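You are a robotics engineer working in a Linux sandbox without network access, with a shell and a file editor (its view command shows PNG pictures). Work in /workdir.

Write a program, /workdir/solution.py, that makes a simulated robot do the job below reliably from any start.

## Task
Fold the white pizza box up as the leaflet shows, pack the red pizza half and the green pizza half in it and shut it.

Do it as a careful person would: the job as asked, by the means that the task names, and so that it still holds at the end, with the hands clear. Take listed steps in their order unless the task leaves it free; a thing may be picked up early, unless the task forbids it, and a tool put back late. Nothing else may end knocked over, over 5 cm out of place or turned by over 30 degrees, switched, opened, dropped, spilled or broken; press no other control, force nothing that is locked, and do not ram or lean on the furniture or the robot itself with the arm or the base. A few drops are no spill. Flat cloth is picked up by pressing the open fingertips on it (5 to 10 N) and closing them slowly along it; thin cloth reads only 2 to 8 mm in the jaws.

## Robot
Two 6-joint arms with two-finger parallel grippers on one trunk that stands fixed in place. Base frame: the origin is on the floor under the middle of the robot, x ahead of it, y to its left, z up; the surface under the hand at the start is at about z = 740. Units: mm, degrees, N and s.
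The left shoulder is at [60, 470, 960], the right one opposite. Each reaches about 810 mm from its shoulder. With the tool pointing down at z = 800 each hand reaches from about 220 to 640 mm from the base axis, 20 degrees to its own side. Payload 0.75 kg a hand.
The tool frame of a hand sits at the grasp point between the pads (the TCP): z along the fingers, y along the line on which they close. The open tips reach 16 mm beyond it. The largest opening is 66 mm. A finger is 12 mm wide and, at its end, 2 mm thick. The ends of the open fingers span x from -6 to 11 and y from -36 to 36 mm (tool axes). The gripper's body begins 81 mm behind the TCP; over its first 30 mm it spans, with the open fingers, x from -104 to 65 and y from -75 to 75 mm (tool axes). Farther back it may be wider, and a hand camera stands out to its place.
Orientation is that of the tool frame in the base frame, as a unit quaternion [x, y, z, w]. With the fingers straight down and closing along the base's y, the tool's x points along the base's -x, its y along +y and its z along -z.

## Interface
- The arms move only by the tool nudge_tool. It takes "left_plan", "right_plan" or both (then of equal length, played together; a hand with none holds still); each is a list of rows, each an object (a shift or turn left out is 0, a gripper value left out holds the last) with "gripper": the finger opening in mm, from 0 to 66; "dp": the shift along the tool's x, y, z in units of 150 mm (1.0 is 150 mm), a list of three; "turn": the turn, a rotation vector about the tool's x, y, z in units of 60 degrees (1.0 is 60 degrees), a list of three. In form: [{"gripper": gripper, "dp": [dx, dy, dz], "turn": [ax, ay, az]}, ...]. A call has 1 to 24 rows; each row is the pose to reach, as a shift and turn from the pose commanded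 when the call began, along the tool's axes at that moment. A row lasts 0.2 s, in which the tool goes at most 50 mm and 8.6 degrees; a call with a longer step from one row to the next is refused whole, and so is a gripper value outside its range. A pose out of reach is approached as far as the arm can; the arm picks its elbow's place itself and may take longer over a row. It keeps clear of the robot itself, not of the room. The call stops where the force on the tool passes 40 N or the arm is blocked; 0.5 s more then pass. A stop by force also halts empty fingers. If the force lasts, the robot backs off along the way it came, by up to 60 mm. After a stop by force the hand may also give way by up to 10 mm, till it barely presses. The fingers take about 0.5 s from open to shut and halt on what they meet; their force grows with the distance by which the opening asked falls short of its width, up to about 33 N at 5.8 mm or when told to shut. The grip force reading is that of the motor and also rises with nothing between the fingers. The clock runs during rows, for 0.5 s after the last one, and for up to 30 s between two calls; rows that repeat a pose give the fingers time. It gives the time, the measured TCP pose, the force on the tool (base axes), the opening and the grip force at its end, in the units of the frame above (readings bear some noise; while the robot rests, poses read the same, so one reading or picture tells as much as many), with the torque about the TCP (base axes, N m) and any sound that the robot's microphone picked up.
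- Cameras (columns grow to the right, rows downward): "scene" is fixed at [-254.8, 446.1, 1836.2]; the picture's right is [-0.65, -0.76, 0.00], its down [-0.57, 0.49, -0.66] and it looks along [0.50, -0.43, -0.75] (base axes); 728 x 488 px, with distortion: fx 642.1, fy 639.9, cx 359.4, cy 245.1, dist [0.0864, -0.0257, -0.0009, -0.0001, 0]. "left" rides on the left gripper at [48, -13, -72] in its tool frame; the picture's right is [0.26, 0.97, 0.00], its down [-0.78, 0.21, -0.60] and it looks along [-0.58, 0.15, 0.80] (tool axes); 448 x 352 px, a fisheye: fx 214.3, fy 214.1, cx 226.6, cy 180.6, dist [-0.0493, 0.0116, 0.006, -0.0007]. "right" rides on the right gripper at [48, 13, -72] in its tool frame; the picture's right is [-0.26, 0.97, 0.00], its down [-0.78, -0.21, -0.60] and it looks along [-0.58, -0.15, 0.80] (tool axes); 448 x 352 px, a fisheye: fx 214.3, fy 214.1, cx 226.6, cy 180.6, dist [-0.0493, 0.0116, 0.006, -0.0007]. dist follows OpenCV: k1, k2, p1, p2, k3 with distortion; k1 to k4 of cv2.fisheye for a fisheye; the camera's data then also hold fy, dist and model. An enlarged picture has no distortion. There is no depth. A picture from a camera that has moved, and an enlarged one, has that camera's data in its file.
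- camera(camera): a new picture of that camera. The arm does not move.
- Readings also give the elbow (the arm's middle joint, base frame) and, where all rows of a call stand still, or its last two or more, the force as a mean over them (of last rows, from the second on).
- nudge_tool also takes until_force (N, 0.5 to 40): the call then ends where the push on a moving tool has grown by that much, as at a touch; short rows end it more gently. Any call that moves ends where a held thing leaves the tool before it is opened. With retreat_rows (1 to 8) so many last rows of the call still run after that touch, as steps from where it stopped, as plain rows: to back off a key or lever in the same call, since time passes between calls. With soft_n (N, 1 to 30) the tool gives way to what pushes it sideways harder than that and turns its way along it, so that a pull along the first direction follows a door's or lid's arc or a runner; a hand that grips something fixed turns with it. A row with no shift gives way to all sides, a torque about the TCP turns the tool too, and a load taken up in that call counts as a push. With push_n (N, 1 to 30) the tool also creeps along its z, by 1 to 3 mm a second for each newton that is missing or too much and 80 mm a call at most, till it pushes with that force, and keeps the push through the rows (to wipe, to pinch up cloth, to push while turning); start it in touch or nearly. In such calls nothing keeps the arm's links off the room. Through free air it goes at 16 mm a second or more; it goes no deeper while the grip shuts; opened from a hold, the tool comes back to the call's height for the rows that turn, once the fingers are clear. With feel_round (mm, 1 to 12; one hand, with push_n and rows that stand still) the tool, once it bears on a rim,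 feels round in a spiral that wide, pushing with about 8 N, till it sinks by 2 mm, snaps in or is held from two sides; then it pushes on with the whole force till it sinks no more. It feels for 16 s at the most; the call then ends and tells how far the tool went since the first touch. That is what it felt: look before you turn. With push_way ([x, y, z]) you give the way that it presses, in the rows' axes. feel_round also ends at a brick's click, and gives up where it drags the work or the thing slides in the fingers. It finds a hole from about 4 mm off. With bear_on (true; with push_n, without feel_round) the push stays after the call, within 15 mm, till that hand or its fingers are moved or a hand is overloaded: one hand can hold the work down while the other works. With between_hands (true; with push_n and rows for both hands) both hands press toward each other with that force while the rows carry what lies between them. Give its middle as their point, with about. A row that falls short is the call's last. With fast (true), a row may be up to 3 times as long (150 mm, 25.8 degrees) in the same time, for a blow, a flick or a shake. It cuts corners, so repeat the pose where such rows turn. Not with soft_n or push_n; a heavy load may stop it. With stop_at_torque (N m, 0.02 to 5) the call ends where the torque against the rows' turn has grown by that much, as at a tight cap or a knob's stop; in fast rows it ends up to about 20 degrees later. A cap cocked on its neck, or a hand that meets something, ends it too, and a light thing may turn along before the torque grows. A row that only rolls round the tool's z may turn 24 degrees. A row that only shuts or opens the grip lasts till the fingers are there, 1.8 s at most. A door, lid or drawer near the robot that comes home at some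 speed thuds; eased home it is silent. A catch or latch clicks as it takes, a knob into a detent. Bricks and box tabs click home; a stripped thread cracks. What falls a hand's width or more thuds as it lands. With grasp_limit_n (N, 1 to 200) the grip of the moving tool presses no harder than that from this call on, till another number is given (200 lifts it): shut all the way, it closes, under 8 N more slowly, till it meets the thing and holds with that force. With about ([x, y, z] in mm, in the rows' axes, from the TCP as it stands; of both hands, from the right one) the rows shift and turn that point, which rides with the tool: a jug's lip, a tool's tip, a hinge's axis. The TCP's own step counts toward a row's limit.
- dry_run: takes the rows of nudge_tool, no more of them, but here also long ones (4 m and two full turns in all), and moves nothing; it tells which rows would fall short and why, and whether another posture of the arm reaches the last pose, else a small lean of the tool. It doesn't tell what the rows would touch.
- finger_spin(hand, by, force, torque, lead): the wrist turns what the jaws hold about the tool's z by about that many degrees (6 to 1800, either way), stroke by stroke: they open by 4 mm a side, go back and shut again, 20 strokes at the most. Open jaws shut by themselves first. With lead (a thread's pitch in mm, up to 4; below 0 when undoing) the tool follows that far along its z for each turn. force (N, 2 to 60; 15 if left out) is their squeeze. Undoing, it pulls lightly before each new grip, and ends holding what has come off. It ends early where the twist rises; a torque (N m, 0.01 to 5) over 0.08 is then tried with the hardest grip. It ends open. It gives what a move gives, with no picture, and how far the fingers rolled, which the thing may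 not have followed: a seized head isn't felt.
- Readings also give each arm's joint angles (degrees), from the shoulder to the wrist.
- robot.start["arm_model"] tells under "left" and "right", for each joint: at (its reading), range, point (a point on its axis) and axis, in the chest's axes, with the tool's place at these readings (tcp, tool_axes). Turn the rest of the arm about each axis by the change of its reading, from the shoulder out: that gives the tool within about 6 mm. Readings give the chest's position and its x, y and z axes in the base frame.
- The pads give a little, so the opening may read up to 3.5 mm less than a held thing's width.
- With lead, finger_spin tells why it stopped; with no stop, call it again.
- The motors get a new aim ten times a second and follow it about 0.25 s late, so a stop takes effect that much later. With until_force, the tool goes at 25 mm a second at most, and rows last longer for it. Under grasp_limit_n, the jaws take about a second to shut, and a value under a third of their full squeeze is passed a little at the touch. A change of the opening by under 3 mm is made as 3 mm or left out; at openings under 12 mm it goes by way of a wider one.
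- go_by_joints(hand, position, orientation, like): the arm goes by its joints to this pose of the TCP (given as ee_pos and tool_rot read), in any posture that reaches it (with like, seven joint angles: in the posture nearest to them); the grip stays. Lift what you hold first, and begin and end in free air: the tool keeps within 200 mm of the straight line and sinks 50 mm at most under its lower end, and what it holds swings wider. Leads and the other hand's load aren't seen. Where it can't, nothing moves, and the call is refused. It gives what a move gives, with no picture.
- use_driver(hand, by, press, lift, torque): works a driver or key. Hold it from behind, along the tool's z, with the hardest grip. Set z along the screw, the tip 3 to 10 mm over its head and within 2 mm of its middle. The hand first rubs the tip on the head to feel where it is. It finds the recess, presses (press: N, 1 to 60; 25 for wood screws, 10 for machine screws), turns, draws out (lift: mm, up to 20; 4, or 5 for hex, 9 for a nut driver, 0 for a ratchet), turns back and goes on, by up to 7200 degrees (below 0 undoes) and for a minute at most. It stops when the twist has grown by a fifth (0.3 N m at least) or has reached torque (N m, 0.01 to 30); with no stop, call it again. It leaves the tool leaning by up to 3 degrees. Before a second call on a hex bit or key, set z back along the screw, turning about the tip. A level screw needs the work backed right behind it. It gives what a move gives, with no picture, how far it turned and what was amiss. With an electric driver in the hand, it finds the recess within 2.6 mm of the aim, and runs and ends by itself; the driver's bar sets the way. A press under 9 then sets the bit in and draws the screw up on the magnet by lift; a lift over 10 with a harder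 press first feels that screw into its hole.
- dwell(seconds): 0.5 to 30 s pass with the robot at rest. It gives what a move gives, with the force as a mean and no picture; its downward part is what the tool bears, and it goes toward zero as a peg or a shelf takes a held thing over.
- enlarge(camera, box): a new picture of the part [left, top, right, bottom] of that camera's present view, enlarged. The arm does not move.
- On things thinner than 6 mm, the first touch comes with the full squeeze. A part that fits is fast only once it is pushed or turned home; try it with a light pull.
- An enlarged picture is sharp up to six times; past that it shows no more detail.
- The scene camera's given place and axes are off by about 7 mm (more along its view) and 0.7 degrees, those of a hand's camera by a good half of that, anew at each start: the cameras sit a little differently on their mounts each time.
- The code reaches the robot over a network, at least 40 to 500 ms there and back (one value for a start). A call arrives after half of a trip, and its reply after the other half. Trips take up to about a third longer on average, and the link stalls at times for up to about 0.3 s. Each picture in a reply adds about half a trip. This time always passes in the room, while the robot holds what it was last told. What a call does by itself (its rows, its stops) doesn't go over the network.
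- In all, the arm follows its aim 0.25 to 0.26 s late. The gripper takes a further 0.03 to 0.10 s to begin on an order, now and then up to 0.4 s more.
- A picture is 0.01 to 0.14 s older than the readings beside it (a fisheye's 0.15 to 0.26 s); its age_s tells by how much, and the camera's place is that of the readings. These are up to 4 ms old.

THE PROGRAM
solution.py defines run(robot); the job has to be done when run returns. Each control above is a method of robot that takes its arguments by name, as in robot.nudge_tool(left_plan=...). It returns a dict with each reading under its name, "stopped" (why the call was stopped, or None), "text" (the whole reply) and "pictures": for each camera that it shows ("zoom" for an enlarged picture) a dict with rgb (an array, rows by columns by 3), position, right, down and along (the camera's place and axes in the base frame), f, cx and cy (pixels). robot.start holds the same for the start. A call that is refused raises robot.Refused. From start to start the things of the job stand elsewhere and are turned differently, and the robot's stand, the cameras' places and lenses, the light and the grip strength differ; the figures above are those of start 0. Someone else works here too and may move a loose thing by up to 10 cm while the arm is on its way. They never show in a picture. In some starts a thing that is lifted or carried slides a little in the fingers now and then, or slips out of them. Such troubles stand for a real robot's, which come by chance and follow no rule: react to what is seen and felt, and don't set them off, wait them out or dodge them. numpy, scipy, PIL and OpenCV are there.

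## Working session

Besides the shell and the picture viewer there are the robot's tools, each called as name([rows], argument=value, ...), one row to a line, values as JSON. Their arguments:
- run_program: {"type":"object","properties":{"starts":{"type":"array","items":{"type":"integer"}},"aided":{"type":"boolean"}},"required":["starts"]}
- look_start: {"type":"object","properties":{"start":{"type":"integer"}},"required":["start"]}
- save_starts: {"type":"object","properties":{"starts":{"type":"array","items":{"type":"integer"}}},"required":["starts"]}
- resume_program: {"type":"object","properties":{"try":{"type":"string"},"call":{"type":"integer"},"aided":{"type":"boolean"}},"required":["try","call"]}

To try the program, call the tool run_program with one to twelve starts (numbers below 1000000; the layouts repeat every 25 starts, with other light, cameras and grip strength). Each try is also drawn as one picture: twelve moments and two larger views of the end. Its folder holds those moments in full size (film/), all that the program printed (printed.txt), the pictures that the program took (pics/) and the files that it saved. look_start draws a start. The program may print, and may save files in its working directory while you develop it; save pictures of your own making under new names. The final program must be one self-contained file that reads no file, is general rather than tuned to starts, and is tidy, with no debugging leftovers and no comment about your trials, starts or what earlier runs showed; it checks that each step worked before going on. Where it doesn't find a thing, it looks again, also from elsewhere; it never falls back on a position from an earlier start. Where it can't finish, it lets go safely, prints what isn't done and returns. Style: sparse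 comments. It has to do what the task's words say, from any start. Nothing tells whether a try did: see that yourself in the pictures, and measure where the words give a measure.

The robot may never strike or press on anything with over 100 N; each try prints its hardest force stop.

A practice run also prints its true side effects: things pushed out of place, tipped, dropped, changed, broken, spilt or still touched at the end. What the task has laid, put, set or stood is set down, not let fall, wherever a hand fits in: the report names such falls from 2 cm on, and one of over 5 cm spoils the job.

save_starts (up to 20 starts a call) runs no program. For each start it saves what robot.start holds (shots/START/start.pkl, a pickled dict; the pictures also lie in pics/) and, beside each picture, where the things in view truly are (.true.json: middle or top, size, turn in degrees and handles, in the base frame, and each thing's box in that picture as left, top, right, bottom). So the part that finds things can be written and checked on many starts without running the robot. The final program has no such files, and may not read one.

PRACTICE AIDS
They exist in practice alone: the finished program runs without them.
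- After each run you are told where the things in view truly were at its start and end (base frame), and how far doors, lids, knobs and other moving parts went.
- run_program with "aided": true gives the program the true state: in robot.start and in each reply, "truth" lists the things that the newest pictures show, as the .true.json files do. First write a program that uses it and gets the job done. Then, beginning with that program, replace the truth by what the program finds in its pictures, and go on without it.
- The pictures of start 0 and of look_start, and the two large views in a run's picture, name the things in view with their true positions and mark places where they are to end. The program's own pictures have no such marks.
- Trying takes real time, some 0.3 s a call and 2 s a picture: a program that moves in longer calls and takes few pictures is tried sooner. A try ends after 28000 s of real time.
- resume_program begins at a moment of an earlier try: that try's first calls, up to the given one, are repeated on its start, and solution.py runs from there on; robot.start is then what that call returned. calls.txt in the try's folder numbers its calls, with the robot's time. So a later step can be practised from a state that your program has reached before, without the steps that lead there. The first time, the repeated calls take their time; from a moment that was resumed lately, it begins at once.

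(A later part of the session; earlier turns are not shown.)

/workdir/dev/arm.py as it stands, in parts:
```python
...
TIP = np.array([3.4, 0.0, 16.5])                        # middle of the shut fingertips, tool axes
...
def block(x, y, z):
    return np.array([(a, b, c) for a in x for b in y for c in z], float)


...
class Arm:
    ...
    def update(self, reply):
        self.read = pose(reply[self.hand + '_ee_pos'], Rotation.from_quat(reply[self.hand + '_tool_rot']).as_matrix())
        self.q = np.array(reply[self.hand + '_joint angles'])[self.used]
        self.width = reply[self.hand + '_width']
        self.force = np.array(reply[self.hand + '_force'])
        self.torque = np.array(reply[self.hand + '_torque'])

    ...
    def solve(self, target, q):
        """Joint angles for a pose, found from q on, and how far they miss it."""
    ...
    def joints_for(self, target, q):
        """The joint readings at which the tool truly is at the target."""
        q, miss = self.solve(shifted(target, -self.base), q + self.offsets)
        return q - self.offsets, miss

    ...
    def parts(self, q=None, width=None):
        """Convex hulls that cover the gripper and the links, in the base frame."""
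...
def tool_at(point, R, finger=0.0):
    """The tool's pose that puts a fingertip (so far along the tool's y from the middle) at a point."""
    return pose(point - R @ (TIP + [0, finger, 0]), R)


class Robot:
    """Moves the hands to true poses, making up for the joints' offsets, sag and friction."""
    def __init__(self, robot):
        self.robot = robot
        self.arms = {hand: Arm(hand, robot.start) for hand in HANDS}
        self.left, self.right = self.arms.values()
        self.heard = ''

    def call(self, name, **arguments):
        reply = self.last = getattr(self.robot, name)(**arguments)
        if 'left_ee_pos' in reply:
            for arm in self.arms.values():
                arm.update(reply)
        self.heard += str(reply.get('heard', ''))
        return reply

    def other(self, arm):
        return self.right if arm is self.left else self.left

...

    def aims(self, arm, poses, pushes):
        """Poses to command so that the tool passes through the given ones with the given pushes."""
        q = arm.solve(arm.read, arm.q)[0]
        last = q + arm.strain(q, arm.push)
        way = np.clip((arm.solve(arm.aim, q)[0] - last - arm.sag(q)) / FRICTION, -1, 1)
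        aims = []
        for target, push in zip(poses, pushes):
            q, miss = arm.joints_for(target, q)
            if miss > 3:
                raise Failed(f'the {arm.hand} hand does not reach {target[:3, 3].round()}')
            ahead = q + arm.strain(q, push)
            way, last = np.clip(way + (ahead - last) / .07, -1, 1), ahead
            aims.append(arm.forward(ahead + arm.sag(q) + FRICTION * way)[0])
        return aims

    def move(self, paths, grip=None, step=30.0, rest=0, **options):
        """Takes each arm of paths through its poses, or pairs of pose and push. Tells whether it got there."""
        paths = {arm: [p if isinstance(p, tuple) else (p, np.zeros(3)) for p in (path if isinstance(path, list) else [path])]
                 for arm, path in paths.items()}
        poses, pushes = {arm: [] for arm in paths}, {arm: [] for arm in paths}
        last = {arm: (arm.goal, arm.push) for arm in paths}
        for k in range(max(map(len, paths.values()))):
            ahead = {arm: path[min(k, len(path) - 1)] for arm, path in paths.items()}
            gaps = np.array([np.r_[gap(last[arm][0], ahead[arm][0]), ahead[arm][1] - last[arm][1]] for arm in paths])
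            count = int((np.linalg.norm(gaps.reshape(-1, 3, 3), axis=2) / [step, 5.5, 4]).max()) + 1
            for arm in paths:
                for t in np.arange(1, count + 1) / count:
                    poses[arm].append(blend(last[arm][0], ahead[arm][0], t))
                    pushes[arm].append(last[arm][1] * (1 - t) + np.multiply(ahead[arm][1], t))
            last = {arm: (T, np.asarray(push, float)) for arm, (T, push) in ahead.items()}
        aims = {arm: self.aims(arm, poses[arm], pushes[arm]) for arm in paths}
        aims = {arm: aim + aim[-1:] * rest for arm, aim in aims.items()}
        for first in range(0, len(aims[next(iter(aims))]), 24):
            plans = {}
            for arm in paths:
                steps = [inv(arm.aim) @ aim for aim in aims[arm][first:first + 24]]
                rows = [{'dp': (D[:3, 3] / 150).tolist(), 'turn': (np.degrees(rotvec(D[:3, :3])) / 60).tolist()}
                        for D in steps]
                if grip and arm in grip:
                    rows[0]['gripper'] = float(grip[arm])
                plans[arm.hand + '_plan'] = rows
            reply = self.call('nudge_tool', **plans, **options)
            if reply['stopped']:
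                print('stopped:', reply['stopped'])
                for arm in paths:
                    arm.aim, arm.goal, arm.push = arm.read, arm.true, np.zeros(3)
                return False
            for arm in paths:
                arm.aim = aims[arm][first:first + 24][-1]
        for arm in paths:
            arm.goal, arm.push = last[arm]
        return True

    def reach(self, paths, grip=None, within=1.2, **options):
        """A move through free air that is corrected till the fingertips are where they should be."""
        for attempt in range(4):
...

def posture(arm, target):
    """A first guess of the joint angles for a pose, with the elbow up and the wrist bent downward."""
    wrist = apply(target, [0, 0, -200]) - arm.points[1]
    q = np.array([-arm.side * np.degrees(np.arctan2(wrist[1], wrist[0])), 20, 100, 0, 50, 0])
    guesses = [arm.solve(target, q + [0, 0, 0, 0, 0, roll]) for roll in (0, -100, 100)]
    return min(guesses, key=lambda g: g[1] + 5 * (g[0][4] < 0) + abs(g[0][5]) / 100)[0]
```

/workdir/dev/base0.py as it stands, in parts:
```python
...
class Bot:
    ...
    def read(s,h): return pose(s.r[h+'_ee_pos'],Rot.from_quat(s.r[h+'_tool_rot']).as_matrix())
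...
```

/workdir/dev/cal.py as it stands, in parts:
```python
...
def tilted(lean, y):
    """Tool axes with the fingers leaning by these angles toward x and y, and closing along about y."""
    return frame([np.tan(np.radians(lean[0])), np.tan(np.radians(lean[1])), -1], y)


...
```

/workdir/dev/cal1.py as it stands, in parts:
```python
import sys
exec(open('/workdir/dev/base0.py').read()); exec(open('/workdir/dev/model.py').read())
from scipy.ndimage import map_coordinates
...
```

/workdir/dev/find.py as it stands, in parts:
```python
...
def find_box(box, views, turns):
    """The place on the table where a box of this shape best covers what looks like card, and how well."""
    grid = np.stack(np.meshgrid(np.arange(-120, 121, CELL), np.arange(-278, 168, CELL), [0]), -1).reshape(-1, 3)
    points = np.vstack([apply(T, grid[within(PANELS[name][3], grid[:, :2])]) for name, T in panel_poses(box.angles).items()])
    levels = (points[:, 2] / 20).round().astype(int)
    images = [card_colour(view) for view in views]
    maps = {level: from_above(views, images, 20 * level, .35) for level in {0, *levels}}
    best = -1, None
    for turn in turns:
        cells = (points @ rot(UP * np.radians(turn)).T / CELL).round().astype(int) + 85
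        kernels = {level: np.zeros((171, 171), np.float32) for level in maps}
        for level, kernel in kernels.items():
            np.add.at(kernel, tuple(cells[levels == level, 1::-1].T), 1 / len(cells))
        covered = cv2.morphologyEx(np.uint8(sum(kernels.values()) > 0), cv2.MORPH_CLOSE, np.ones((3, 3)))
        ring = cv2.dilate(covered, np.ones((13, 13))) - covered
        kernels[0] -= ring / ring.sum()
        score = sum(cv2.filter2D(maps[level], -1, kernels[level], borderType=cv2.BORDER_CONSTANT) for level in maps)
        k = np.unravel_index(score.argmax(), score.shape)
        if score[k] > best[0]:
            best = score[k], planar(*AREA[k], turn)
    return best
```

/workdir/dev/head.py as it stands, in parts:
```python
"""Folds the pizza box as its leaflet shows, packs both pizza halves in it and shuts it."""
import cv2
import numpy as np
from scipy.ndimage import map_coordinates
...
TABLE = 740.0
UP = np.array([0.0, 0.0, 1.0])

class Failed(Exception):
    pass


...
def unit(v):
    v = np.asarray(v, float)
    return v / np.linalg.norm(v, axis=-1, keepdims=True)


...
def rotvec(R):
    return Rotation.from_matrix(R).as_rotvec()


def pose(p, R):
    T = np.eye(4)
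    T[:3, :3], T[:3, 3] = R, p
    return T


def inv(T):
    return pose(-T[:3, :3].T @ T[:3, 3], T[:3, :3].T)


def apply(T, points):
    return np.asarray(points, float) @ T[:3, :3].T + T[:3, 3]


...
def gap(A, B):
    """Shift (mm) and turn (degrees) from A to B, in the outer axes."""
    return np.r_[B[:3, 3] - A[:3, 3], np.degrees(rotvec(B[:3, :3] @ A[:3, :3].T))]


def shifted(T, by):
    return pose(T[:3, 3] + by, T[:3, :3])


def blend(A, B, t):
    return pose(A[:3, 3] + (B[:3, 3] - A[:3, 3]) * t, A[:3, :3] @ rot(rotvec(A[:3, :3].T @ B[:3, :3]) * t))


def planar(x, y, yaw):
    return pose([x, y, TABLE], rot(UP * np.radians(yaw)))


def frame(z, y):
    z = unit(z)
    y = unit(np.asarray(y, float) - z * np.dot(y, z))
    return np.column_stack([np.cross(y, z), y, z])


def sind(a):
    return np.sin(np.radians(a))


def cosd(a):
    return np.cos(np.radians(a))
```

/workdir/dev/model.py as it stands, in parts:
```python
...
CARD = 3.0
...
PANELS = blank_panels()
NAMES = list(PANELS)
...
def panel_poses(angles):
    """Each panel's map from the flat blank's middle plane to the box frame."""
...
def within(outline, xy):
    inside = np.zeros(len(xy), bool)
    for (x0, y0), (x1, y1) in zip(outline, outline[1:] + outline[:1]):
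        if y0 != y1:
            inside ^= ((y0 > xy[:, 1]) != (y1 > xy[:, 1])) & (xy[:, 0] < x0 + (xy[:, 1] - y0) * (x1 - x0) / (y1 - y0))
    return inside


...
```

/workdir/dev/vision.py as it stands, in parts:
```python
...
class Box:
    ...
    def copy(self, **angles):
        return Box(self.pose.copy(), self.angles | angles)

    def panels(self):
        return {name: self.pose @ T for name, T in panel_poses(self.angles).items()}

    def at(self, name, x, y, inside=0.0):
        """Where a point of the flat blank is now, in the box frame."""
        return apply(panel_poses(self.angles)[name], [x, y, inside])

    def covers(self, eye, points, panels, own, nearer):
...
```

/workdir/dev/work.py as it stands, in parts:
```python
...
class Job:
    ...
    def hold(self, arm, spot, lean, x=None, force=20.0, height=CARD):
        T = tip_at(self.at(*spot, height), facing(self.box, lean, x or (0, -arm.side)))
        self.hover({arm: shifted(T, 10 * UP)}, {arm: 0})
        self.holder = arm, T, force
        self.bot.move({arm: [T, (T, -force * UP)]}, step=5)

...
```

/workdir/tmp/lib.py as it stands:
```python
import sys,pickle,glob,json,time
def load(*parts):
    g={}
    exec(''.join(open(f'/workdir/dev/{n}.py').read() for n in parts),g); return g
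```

```bash
cd /workdir && mkdir -p old && mv dev/e[0-9]*.py dev/cal[1-4].py dev/base0.py dev/fing.py dev/fr[12].py dev/work_049.py old/ && cp dev/arm.py dev/lab.py dev/dbg.py dev/cal.py dev/work.py fake.py old/ && python3 - <<'E'
s=open('dev/head.py').read()
s=s.replace('''class Failed(Exception):
    pass
''','''class Retry(Exception):
    """A step has to be broken off and begun anew after another look."""


class Failed(Exception):
    """The job can't be finished."""
''')
open('dev/head.py','w').write(s)
s=open('dev/arm.py').read()
a=s.index('    def move(self, paths'); b=s.index('def posture(')
s=s[:a]+'''    def move(self, paths, grip=None, step=30.0, rest=0, **options):
        """Takes each arm of paths through its poses, or pairs of pose and push on the fingertips."""
        paths = {arm: [p if isinstance(p, tuple) else (p, np.zeros(3)) for p in (path if isinstance(path, list) else [path])]
                 for arm, path in paths.items()}
        rows = {arm: [(arm.goal, arm.push)] for arm in paths}
        for k in range(max(map(len, paths.values()))):
            legs = {arm: (*rows[arm][-1], *path[min(k, len(path) - 1)]) for arm, path in paths.items()}
            gaps = np.array([np.r_[gap(A, B), b - a] for A, a, B, b in legs.values()])
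            count = int((np.linalg.norm(gaps.reshape(-1, 3, 3), axis=2) / [step, 5.5, 4]).max()) + 1
            for arm, (A, a, B, b) in legs.items():
                rows[arm] += [(blend(A, B, t), a + (b - a) * t) for t in np.arange(1, count + 1) / count]
        self.play({arm: rows[arm][1:] + rows[arm][-1:] * rest for arm in paths}, grip or {}, options)

    def play(self, rows, grip, options):
        aims = {arm: self.aims(arm, rows[arm]) for arm in rows}
        for first in range(0, max(map(len, rows.values())), 24):
            plans = {}
            for arm in rows:
                steps = [inv(arm.aim) @ aim for aim in aims[arm][first:first + 24]]
                plan = [{'dp': (D[:3, 3] / 150).tolist(), 'turn': (np.degrees(rotvec(D[:3, :3])) / 60).tolist()} for D in steps]
                if arm in grip:
                    plan[0]['gripper'] = float(grip[arm])
                plans[arm.hand + '_plan'] = plan
            stopped = self.call('nudge_tool', **plans, **options)['stopped']
            if stopped:
                for arm in rows:
                    arm.aim, arm.goal, arm.push = arm.read, arm.true, np.zeros(3)
                if self.carrying or 'held thing' not in stopped:
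                    raise Retry(stopped)
                # Card that gives way between the fingers reads as a lost hold.
                done = first + max([1, *map(int, re.findall(r'row (\\d+)', stopped))])
                return self.play({arm: path[done:] or path[-1:] * 2 for arm, path in rows.items()}, grip, options)
            for arm in rows:
                arm.aim, (arm.goal, arm.push) = aims[arm][first:first + 24][-1], rows[arm][first:first + 24][-1]

    def reach(self, paths, grip=None, within=1.2, **options):
        """A move through free air that is corrected till the fingertips are where they should be."""
        for _ in range(4):
            before = {arm: arm.q for arm in paths}
            self.move(paths, grip, **options)
            for arm in paths:
                q = arm.solve(arm.read, arm.q)[0]
                wanted = arm.joints_for(arm.goal, q)[0]
                gain = np.where(abs(q - before[arm]) > .15, .5, .35) * [1, 1, 1, .5, 1, .5]
                arm.bias = np.clip(arm.bias + gain * np.clip(wanted - q, -.4, .4), -1.5, 1.5)
            paths, grip = {arm: arm.goal for arm in paths if np.linalg.norm(arm.tip - apply(arm.goal, TIP)) > within}, None
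            if not paths:
                break


'''+s[b:]
s=s.replace("def aims(self, arm, poses, pushes):","def aims(self, arm, rows):").replace("for target, push in zip(poses, pushes):","for target, push in rows:").replace("raise Failed(f'the {arm.hand} hand","raise Retry(f'the {arm.hand} hand")
s=s.replace("        self.heard = ''\n","        self.heard, self.carrying = '', False\n")
open('dev/arm.py','w').write(s)
s=open('dev/head.py').read().replace("import cv2\n","import re\n\nimport cv2\n")
open('dev/head.py','w').write(s)
E
cat > dev/hands.py <<'E'


# ---------------------------------------------------------------- handling card
def facing(box, lean, x):
    """Tool axes with the fingers leaning by these angles toward the box's X and Y, and the tool's x along about x."""
    z = unit([np.tan(np.radians(lean[0])), np.tan(np.radians(lean[1])), -1])
    return box.pose[:3, :3] @ frame(z, np.cross(z, [*x, 0]))


def tip_at(point, R, finger=0.0):
    """The tool's pose with the lowest corner of the shut tips, or of one finger's inner face, at a point."""
    corners = block((-1.4, 8.2), [finger] if finger else (-2, 2), [16.5]) @ R.T
    weights = np.exp(-corners[:, 2] * 2)
    low = weights @ corners / weights.sum()
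    return pose(point - [low[0], low[1], corners[:, 2].min()], R)


def lifted(T, height):
    return shifted(T, UP * max(0.0, TABLE + height - apply(T, TIP)[2]))


def crossing(arm, A, B):
    """Poses from A to B that roll the hand the way its wrist allows."""
    home = np.arctan2(*(arm.points[0] - B[:3, 3])[1::-1])
    rolls = [(np.arctan2(T[0, 1], -T[1, 1]) - home + np.pi) % (2 * np.pi) - np.pi for T in (A, B)]
    poses = []
    for t in (.25, .5, .75):
        roll, between = home + (1 - t) * rolls[0] + t * rolls[1], (1 - t) * A + t * B
        poses.append(tool_at(apply(between, TIP), frame(between[:3, 2], [np.sin(roll), -np.cos(roll), 0])))
    return poses + [B]


class Crease:
    """A place on a crease: where its panel's outer face lies at each angle."""

    def __init__(self, box, name, along=0.0):
        parent, (x, y), (u, v), _ = PANELS[name]
        T, self.name = box.panels()[parent], name
        self.origin = apply(T, [x if u else along, y if v else along, 0])
        self.flat, self.inside = T[:3, :3] @ [u, v, 0], T[:3, 2]

    def out(self, angle):
        return cosd(angle) * self.flat + sind(angle) * self.inside

    def at(self, angle, radius, off=0.0):
        return self.origin + radius * self.out(angle) - (CARD / 2 + off) * self.out(angle + 90)

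    def outer(self, R, width):
        """Where along the tool's y the finger is that stands farther out on the flat panel."""
        return np.sign(R[:, 1] @ self.flat) * width / 2


class Hands(Eyes):
    """The ways in which the two hands work on card."""

    holder = None

    def hover(self, targets, grip=None, height=75.0):
        """Takes hands up and across till they stand over their poses, clear of the box."""
        height = max(height, self.box.points()[:, 2].max() - TABLE + 25)
        self.bot.move({arm: lifted(arm.goal, height) for arm in targets})
        self.bot.move({arm: crossing(arm, arm.goal, lifted(T, height)) for arm, T in targets.items()}, grip, rest=1)

    def pin(self, worker, start, width, spot, lean, force=20.0, height=CARD):
        """Pins the box down with one hand's shut fingertips and brings the other hand to its start."""
        holder = self.bot.other(worker)
        T = tip_at(self.at(*spot, height), facing(self.box, lean, (0, -holder.side)))
        self.hover({holder: T, worker: start}, {holder: 0, worker: width})
        self.confirm(holder, worker)
        self.bot.reach({holder: shifted(T, 10 * UP)})
        self.holder = holder, T, force
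        self.bot.move({holder: [T, (T, -force * UP)]}, step=5)
        self.bot.reach({worker: start}, rest=1)
        self.confirm(worker)

    def release(self):
        arm, T, _ = self.holder
        self.holder = None
        self.bot.move({arm: [T, shifted(T, 12 * UP)]}, step=8)

    def work(self, arm, path, **options):
        """A move of one hand while the other pins the box and takes up half of the push."""
        path = [p if isinstance(p, tuple) else (p, np.zeros(3)) for p in path]
        holder, T, force = self.holder
        self.bot.move({arm: path, holder: [(T, -.5 * push * [1, 1, 0] - force * UP) for _, push in path]}, **options)

    def scoop(self, arm, crease, length, R, push=16.0, upto=31):
        """Lifts a flat panel's edge by friction till its crease keeps a bend. Tells whether the finger kept the edge."""
        out, finger, edge = crease.flat, crease.outer(R, arm.width), crease.at(0, length)

        def beside(x, z):
            return tip_at(edge + x * out + z * UP, R, finger)

        def where():
            return (apply(arm.true, TIP + [0, finger, 0]) - edge) @ np.c_[out, UP]

        self.bot.reach({arm: beside(4, 12)}, within=2)
        self.work(arm, [beside(4, 0), (beside(4, 0), -6 * UP), (beside(-2, 0), -7 * out - 7 * UP),
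                        (beside(-1, 0), -push * out - 7 * UP)], step=5)
        before, risen = where(), 0
        path = [(beside(-1, 0), -push * out - UP)]
        for angle in range(4, 65, 4):
            path.append((beside(length * (cosd(angle) - 1) - 1, length * sind(angle)), -push * out + 2 * UP))
            if angle < 24 or angle % 8:
                continue
            self.work(arm, path, step=2)
            path, (x, z) = [], where()
            if before[0] - x - length + np.sqrt(max(length ** 2 - z ** 2, 0)) > 7:
                break
            risen = np.degrees(np.arcsin(min(1, (z - before[1]) / length)))
            if risen > upto:
                break
        self.work(arm, [beside(0, z), beside(10, z)])
        return risen > upto - 7

    def turn_up(self, arm, crease, length, R, start, upto, width):
        """Gets behind a panel's raised edge, turns it over its crease and holds it there till the fold has set."""
        out = crease.flat

        def behind(angle, opening):
            depth = np.interp(angle, (35, 65), (min(10, length * sind(start)), 10))
            point = crease.at(angle, length) - depth * crease.out(max(angle, 80))
            push = 4 * crease.out(angle + 90) - max(0, 16 - angle / 4.5) * crease.out(angle)
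            return tip_at(point, R, crease.outer(R, opening)), push

        outside, touch = (tip_at(crease.at(0, r), R, crease.outer(R, 66)) for r in (length + 5, length * cosd(start)))
        self.bot.reach({arm: shifted(outside, 8 * UP)}, within=2)
        if start < 45:
            self.work(arm, [outside, (outside, -5 * UP), (touch, -8 * out - 5 * UP), (touch, -14 * out - 3 * UP)], step=5)
        self.work(arm, [behind(a, 66) for a in np.linspace(min(start + 5, 60), 70, 9)], step=4)
        # The opening narrows about the standing tool, so that the working finger never backs off.
        self.work(arm, [(arm.goal, arm.push)], grip={arm: width}, rest=2)
        reached = np.degrees(np.arctan2(length * sind(70) - 10, length * cosd(70) - 33 + width / 2))
        self.work(arm, [behind(a, width) for a in np.linspace(reached + 8, upto, 9)], step=6)
        T, push = behind(upto, width)
        for extra in range(2, 21, 2):
            if gap(arm.true, T)[:3] @ crease.out(upto + 90) < 1 or arm.force[2] > 26:
                break
            self.work(arm, [(T, push + extra * crease.out(upto + 90))], rest=6)
        self.bot.call('dwell', seconds=5)
        away = shifted(T, (upto < 120) * 25 * out)
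        self.work(arm, [away, shifted(away, 10 * UP), shifted(away, 50 * UP)])

    def fold_panel(self, arm, name, along, length, R, upto, width, spot, lean, force):
        """Folds a panel up off the table while the other hand pins its neighbour at a spot."""
        crease, start = Crease(self.box, name, along), self.box.angles[name]
        self.pin(arm, tip_at(crease.at(0, length + 5) + 15 * UP, R, crease.outer(R, 66)), 66, spot, lean, force)
        if start < 10:
            if not any(self.scoop(arm, crease, length, R) for _ in range(3)):
                return
            start = 14
        self.turn_up(arm, Crease(self.box, name, along + 10 * arm.side * (name != 'flap')), length, R, start, upto, width)

    def drag(self, target):
        """Drags the box by the friction of both hands' fingertips on its flat parts."""
        flat = max(self.box.angles['front'], self.box.angles['top']) < 4
        spots = {self.left: (0, 90 if flat else 10, CARD), self.right: (0, -205, CARD)}
        axes = {arm: tilted((5, -20 * arm.side), (arm.side, 0, 0)) for arm in spots}
        paths = {}
        for arm, spot in spots.items():
            points = [apply(blend(self.box.pose, target, t), spot) for t in np.linspace(0, 1, 5)]
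            poses = [tip_at(point, axes[arm]) for point in points]
            push = 4 * unit(points[-1] - points[0]) - 10 * UP
            paths[arm] = [poses[0], (poses[0], -10 * UP)] + [(T, push) for T in poses] + [poses[-1], shifted(poses[-1], 15 * UP)]
        self.hover({arm: path[0] for arm, path in paths.items()}, dict.fromkeys(spots, 0))
        self.confirm(self.left, self.right)
        self.bot.reach({arm: shifted(path[0], 10 * UP) for arm, path in paths.items()})
        self.bot.move(paths, step=8)

    def carry(self, target):
        """Takes the tray by its front wall and slides it to a new place."""
        arm = self.left
        T = tool_at(self.at(0, 65.5, 22), facing(self.box, (5, -2), (-1, 0)))
        self.hover({arm: T}, {arm: 30})
        self.bot.reach({arm: shifted(T, 45 * UP)}, rest=1)
        self.confirm(arm)
        self.bot.reach({arm: T})
        self.bot.move({arm: T}, {arm: 5}, rest=4)
        T = target @ inv(self.box.pose) @ T
        self.bot.reach({arm: T}, step=10)
        self.bot.move({arm: T}, {arm: 30}, rest=3)
E
cat > dev/job.py <<'E'


# ---------------------------------------------------------------- the job
NEAR_ROOM = 364.0       # how far out the box must stand for a hand to work between it and the robot
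SLOT = 35.0             # how far from the middle of the box a pizza half is to lie


class Job(Hands):
    def __init__(self, robot):
        super().__init__(robot)
        self.overfold = {'side': 158.0, 'fear': 150.0, 'bear': 150.0, 'wing': 156.0, 'flap': 98.0}
        self.tries = Counter()

    def fold_side(self, name):
        sign = 1 if name == 'sideL' else -1
        self.fold_panel(self.left, name, 0, 44.7, facing(self.box, (-5 * sign, -22), (0, 1)), self.overfold[name[:4]], 24,
                        (-42 * sign, -5), (4 * sign, 27), 21)

    def fold_ear(self, name):
        box, sign = self.box, 1 if name[-1] == 'L' else -1
        arm = self.left if name[0] == 'f' else self.right
        crease, end, start = Crease(box, name, 88 * sign), arm.side, min(box.angles[name] - 12, 60)
        angles = np.r_[np.linspace(start, 72, 10), np.linspace(88, self.overfold[name[:4]], 7)]
        poses = []
        for a in angles:
            lean = sign * np.interp(a, (45, 90, 150), (-4, 0, 18)), -end * np.interp(a, (0, 90, 150), (4, 22, 25))
            R = facing(box, lean, (0, end))
            finger = (15 if a < 80 else 6) * np.sign(R[:, 1] @ box.pose[:3, 0] * sign)
            poses.append(tool_at(crease.at(a, 45 + 3 * end, 1 + 4 * abs(sind(a))), R, finger))
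        self.pin(arm, shifted(poses[0], 42 * UP), 30, (0, -92 if end > 0 else 55), (0, 30 * end))
        self.bot.reach({arm: poses[0]})
        path = [(T, 3 * crease.out(a + 90)) for a, T in zip(angles, poses)]
        self.work(arm, path[:10], step=8)
        self.work(arm, path[10:], grip={arm: 12}, step=8)
        self.bot.call('dwell', seconds=5)
        away = shifted(poses[-3], 25 * crease.out(angles[-3]))
        self.work(arm, [poses[-3], away, shifted(away, 50 * UP)])

    def on_inner(self, front, roll, lean=20, width=66, force=4.0, radius=28):
        """The rear fingertip on the inner wall, when that has been rolled so far over the front wall."""
        top = min(.72 * roll, 95)
        crease = Crease(self.box.copy(front=front, top=top), 'inner')
        R = facing(self.box, (8, -lean), (-1, 0))
        return tool_at(crease.at(roll - top, radius), R, -width / 2), force * crease.out(roll - top + 90)

    def fold_front(self):
        box, arm = self.box, self.left
        crease, R = Crease(box, 'front'), facing(box, (12, -5), (-1, 0))
        self.pin(arm, tip_at(crease.at(0, 99) + 15 * UP, R, 33), 66, (0, -25), (-10, 31), 18)
        if box.angles['front'] + box.angles['top'] < 12:
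            self.scoop(arm, Crease(box, 'top'), 50.3, R, 16, 40)
        R = facing(box, (8, -33), (-1, 0))
        under = [tip_at(crease.at(0, r) + 2 * UP, R) for r in (105, 90)]
        self.bot.move({arm: shifted(under[0], 28 * UP)}, {arm: 0})
        self.bot.reach({arm: under[0]})
        self.work(arm, under[1:] + [self.on_inner(a, 0, 33 - a / 7, 0, 2, 32) for a in range(10, 91, 10)], step=8)
        for width in range(11, 67, 11):
            self.work(arm, [self.on_inner(90, 0, 20, width, 2, 32)], grip={arm: width}, step=3)
        self.work(arm, [self.on_inner(90, roll, radius=np.interp(roll, (60, 120), (28, 33))) for roll in range(15, 121, 15)], step=6)
        for roll, lean, width, radius in ((120, 14, 56, 33), (125, 9, 47, 36), (135, 6, 41, 41), (148, 4, 36, 45)):
            self.work(arm, [self.on_inner(88, roll, lean, width, 1, radius)], grip={arm: width}, step=3, rest=2)
        # The tabs drag on the base: squeeze low and lift a little till both walls meet, then push them home.
        R = facing(box, (8, -4), (-1, 0))
        for width, lift in ((27, 0), (0, 3), (0, 6), (0, 9), (0, 12)):
            T = tool_at(self.at(0, 70.5 - (width or arm.width - 3) / 2, 9), R)
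            self.work(arm, [(T, lift * UP)], grip={arm: width}, step=3, rest=4)
            if arm.width < 11:
                break
        T = tool_at(self.at(0, 66, 9), R)
        self.work(arm, [(T, -12 * UP), (T, -27 * UP)], step=3, rest=5)
        self.work(arm, [T], grip={arm: 26}, rest=3)
        self.work(arm, [shifted(T, 60 * UP)])

    def press_front(self):
        arm = self.left
        T = tip_at(self.at(0, 62, 48), facing(self.box, (5, 0), (0, 1)))
        self.hover({arm: T}, {arm: 0})
        self.confirm(arm)
        self.bot.reach({arm: shifted(T, 10 * UP)})
        self.bot.move({arm: [T, (T, -24 * UP)]}, step=4, rest=5)
        self.bot.move({arm: T}, step=8)

    def fold_wing(self, name):
        sign = 1 if name == 'wingL' else -1
        self.fold_panel(self.right, name, -182, 36.7, facing(self.box, (-5 * sign, 22), (0, -1)), self.overfold[name[:4]], 12,
                        (-38 * sign, -170), (8 * sign, -27), 20)

    def fold_flap(self):
        """The flap is folded only to a right angle: its spring is what keeps the lid shut."""
        self.fold_panel(self.right, 'flap', 0, 36.7, facing(self.box, (8, 5), (-1, 0)), self.overfold['flap'], 66,
                        (0, -128), (0, -33), 18)

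    def behind_lid(self, back, lid, radius, finger, force=2.0, lean=33):
        crease = Crease(self.box.copy(back=back), 'lid')
        return tool_at(crease.at(lid, radius, 1), facing(self.box, (5, lean), (-1, 0)), finger), force * crease.out(lid + 90)

    def raise_back(self):
        box, arm = self.box, self.right
        R, forward = facing(box, (5, 33), (-1, 0)), box.pose[:3, 1]

        def under_flap(angle):
            return tool_at(Crease(box.copy(back=.65 * angle, lid=.35 * angle), 'flap').at(58, 9), R, -33)

        self.pin(arm, shifted(under_flap(0), -30 * forward), 66, (0, -8), (0, -28), 18)
        self.work(arm, [shifted(under_flap(0), -4 * forward)] + [(under_flap(a), 7 * forward + UP) for a in range(0, 41, 4)], step=8)
        low = tool_at(self.at(0, -262, 4), R, -33)
        self.work(arm, [shifted(under_flap(25), -6 * forward), shifted(under_flap(12), -14 * forward), low])
        arc = [self.behind_lid(.65 * a, .35 * a, 112, -33) for a in range(10, 111, 10)]
        self.work(arm, [shifted(low, 36 * forward)] + arc, step=12)
        self.bot.call('dwell', seconds=2)
        self.work(arm, [T for T, _ in arc[:2:-1]], step=20)
        self.work(arm, [shifted(arm.goal, -80 * R[:, 2] - 5 * forward)])

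    def cupping(self, lid, force=3.0):
        """The open right hand with one fingertip behind the back wall and the other on the lid."""
        lean = np.interp(lid, (63, 90), (33, 24))
        return self.behind_lid(90, lid, (66 * cosd(lean) - 1.5) / sind(lid), 33, force, lean)

    def shut(self):
        box, arm, left = self.box, self.right, self.left
        forward = box.pose[:3, 1]
        arc = [(.65 * a, .35 * a, 112) for a in range(40, 91, 10)] + [(75, 28, 85), (88, 32, 55), (90, 40, 55), (90, 50, 55)]
        R = facing(box, (5, -25), (-1, 0))
        T = tip_at(self.at(0, 69, 48), facing(box, (5, -35), (-1, 0)))
        start = shifted(self.behind_lid(*arc[0], 33)[0], -50 * forward)
        self.hover({left: T, arm: start}, {left: 0, arm: 66})
        self.confirm(left, arm)
        self.bot.reach({left: shifted(T, 10 * UP), arm: start}, rest=1)
        self.confirm(left)
        self.holder = left, T, 14
        self.bot.move({left: [T, (T, -14 * UP)]}, step=5)
        self.work(arm, [self.behind_lid(*step, 33, 3) for step in arc] + [self.cupping(57)], step=8)
        self.holder = None
        self.bot.move({left: [T, shifted(T, 4 * UP), tool_at(self.at(0, 95, 62), R)]}, step=8)

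        def tucking(lid, flap, below, force):
            return tool_at(Crease(box.copy(back=90, lid=lid), 'flap').at(flap, 36.7, 2) - below * UP, R), -force * forward

        self.bot.move({arm: self.cupping(63)}, step=4)
        self.bot.move({left: [tucking(63, flap, -8, (flap - 55) / 10) for flap in (55, 65, 80, 95, 102)]}, step=4)
        for lid, z in ((68, 56), (73, 52), (78, 50), (83, 50)):
            self.bot.move({left: (tool_at(self.at(0, 58, z), R), -4 * forward), arm: self.cupping(lid, 7)}, step=3, rest=1)
        self.bot.move({left: [shifted(left.goal, 8 * forward + 8 * UP), shifted(left.goal, 35 * forward + 25 * UP)]}, step=8)
        self.bot.move({arm: self.cupping(90, 6)}, step=3, rest=5)
        T = self.cupping(90)[0]
        self.bot.move({arm: [T, shifted(T, 10 * UP - 10 * forward), shifted(T, 60 * UP - 20 * forward)]}, step=6)

    def next_step(self):
        """What is to be done next, how, and where the box has to stand for it; None when all is done."""
        a, far = self.box.angles, self.board - 132
        if a['inner'] < 75:
            for name, x in (('sideL', min(far, NEAR_ROOM)), ('sideR', NEAR_ROOM)):
                if a[name] < 87 and max(a['fear' + name[-1]], a['bear' + name[-1]]) < 45:
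                    return name, partial(self.fold_side, name), x, 27
            for name, x in (('bearR', NEAR_ROOM), ('fearR', NEAR_ROOM), ('bearL', min(far, NEAR_ROOM)), ('fearL', min(far, NEAR_ROOM))):
                if a[name] < 80:
                    return name, partial(self.fold_ear, name), x, 27
            return 'front', self.fold_front, min(far, NEAR_ROOM), 27
        if a['top'] < 85.5:
            return 'top', self.press_front, min(far, NEAR_ROOM), 27
        if a['back'] < 20:
            for name, x in (('wingL', min(far + 12, NEAR_ROOM - 10)), ('wingR', NEAR_ROOM - 10)):
                if a[name] < 88:
                    return name, partial(self.fold_wing, name), x, 98
            if a['flap'] < 45:
                return 'flap', self.fold_flap, NEAR_ROOM - 10, 98
            return 'back', self.raise_back, NEAR_ROOM - 10, 98
        if a['back'] + a['lid'] < 176:
            for half in self.halves:
                if not self.packed(half):
                    return half.name, partial(self.pack, half), 330, 10
            return 'lid', self.shut, 330, 10

    def do(self):
        while step := self.next_step():
            name, action, x, y = step
            off = gap(self.box.pose, planar(x, y, 0))
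            if abs(off[0]) > 4 or abs(off[1]) > 12 or abs(off[5]) > 3:
                name, action = 'place', partial(self.carry if self.box.angles['inner'] > 75 else self.drag, planar(x, y, 0))
            self.tries[name] += 1
            if self.tries[name] > (30 if name == 'place' else 4):
                raise Failed(name)
            self.step(name, action)

    def step(self, name, action):
        try:
            action()
            if self.holder:
                self.release()
        except Retry as reason:
            print(f'{name}: {reason}')
            self.holder = None
        self.look(name)
E
cat > dev/eyes.py <<'E'


class Eyes:
    def __init__(self, robot):
        self.bot = Robot(robot)
        self.left, self.right = self.bot.left, self.bot.right

    def at(self, *point):
        return apply(self.box.pose, point)

    def lookout(self, x, y, height):
        return {arm: tool_at([x, y + 125 * arm.side, TABLE + height], tilted((5, -14 * arm.side), (0, -1, 0)))
                for arm in (self.left, self.right)}
E
python3 - <<'E'
s=open('/workdir/dev/head.py').read().replace("import re\n","import re\nfrom collections import Counter\nfrom functools import partial\n")
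open('/workdir/dev/head.py','w').write(s)
s=open('/workdir/dev/model.py').read()
s+='''FLAT = np.stack(np.meshgrid(np.arange(-120, 121, 4.0), np.arange(-278, 168, 4.0), [0]), -1).reshape(-1, 3)
FACES = {name: FLAT[within(PANELS[name][3], FLAT[:, :2])] for name in NAMES}
'''
open('/workdir/dev/model.py','w').write(s)
s=open('/workdir/dev/vision.py').read()
s=s.replace('''    def at(self, name, x, y, inside=0.0):
        """Where a point of the flat blank is now, in the box frame."""
        return apply(panel_poses(self.angles)[name], [x, y, inside])
''','''    def points(self):
        return np.vstack([apply(T, FACES[name]) for name, T in self.panels().items()])
''')
open('/workdir/dev/vision.py','w').write(s)
s=open('/workdir/dev/find.py').read()
a=s.index('    grid = np.stack(np.meshgrid(np.arange(-120'); b=s.index('    levels =')
s=s[:a]+'    points = apply(inv(box.pose), box.points())\n'+s[b:]
open('/workdir/dev/find.py','w').write(s)
E
python3 - <<'E'
import sys; sys.path.insert(0,'/workdir/tmp')
from lib import *
globals().update(load('head','model','arm','vision','cal'))
print(tilted((0,0),(0,-1,0)), tilted((0,0),(0,1,0)))
E
```

```text
[[ 1.  0.  0.]
 [ 0. -1.  0.]
 [ 0.  0. -1.]] [[-1.  0.  0.]
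 [ 0.  1.  0.]
 [ 0.  0. -1.]]
```

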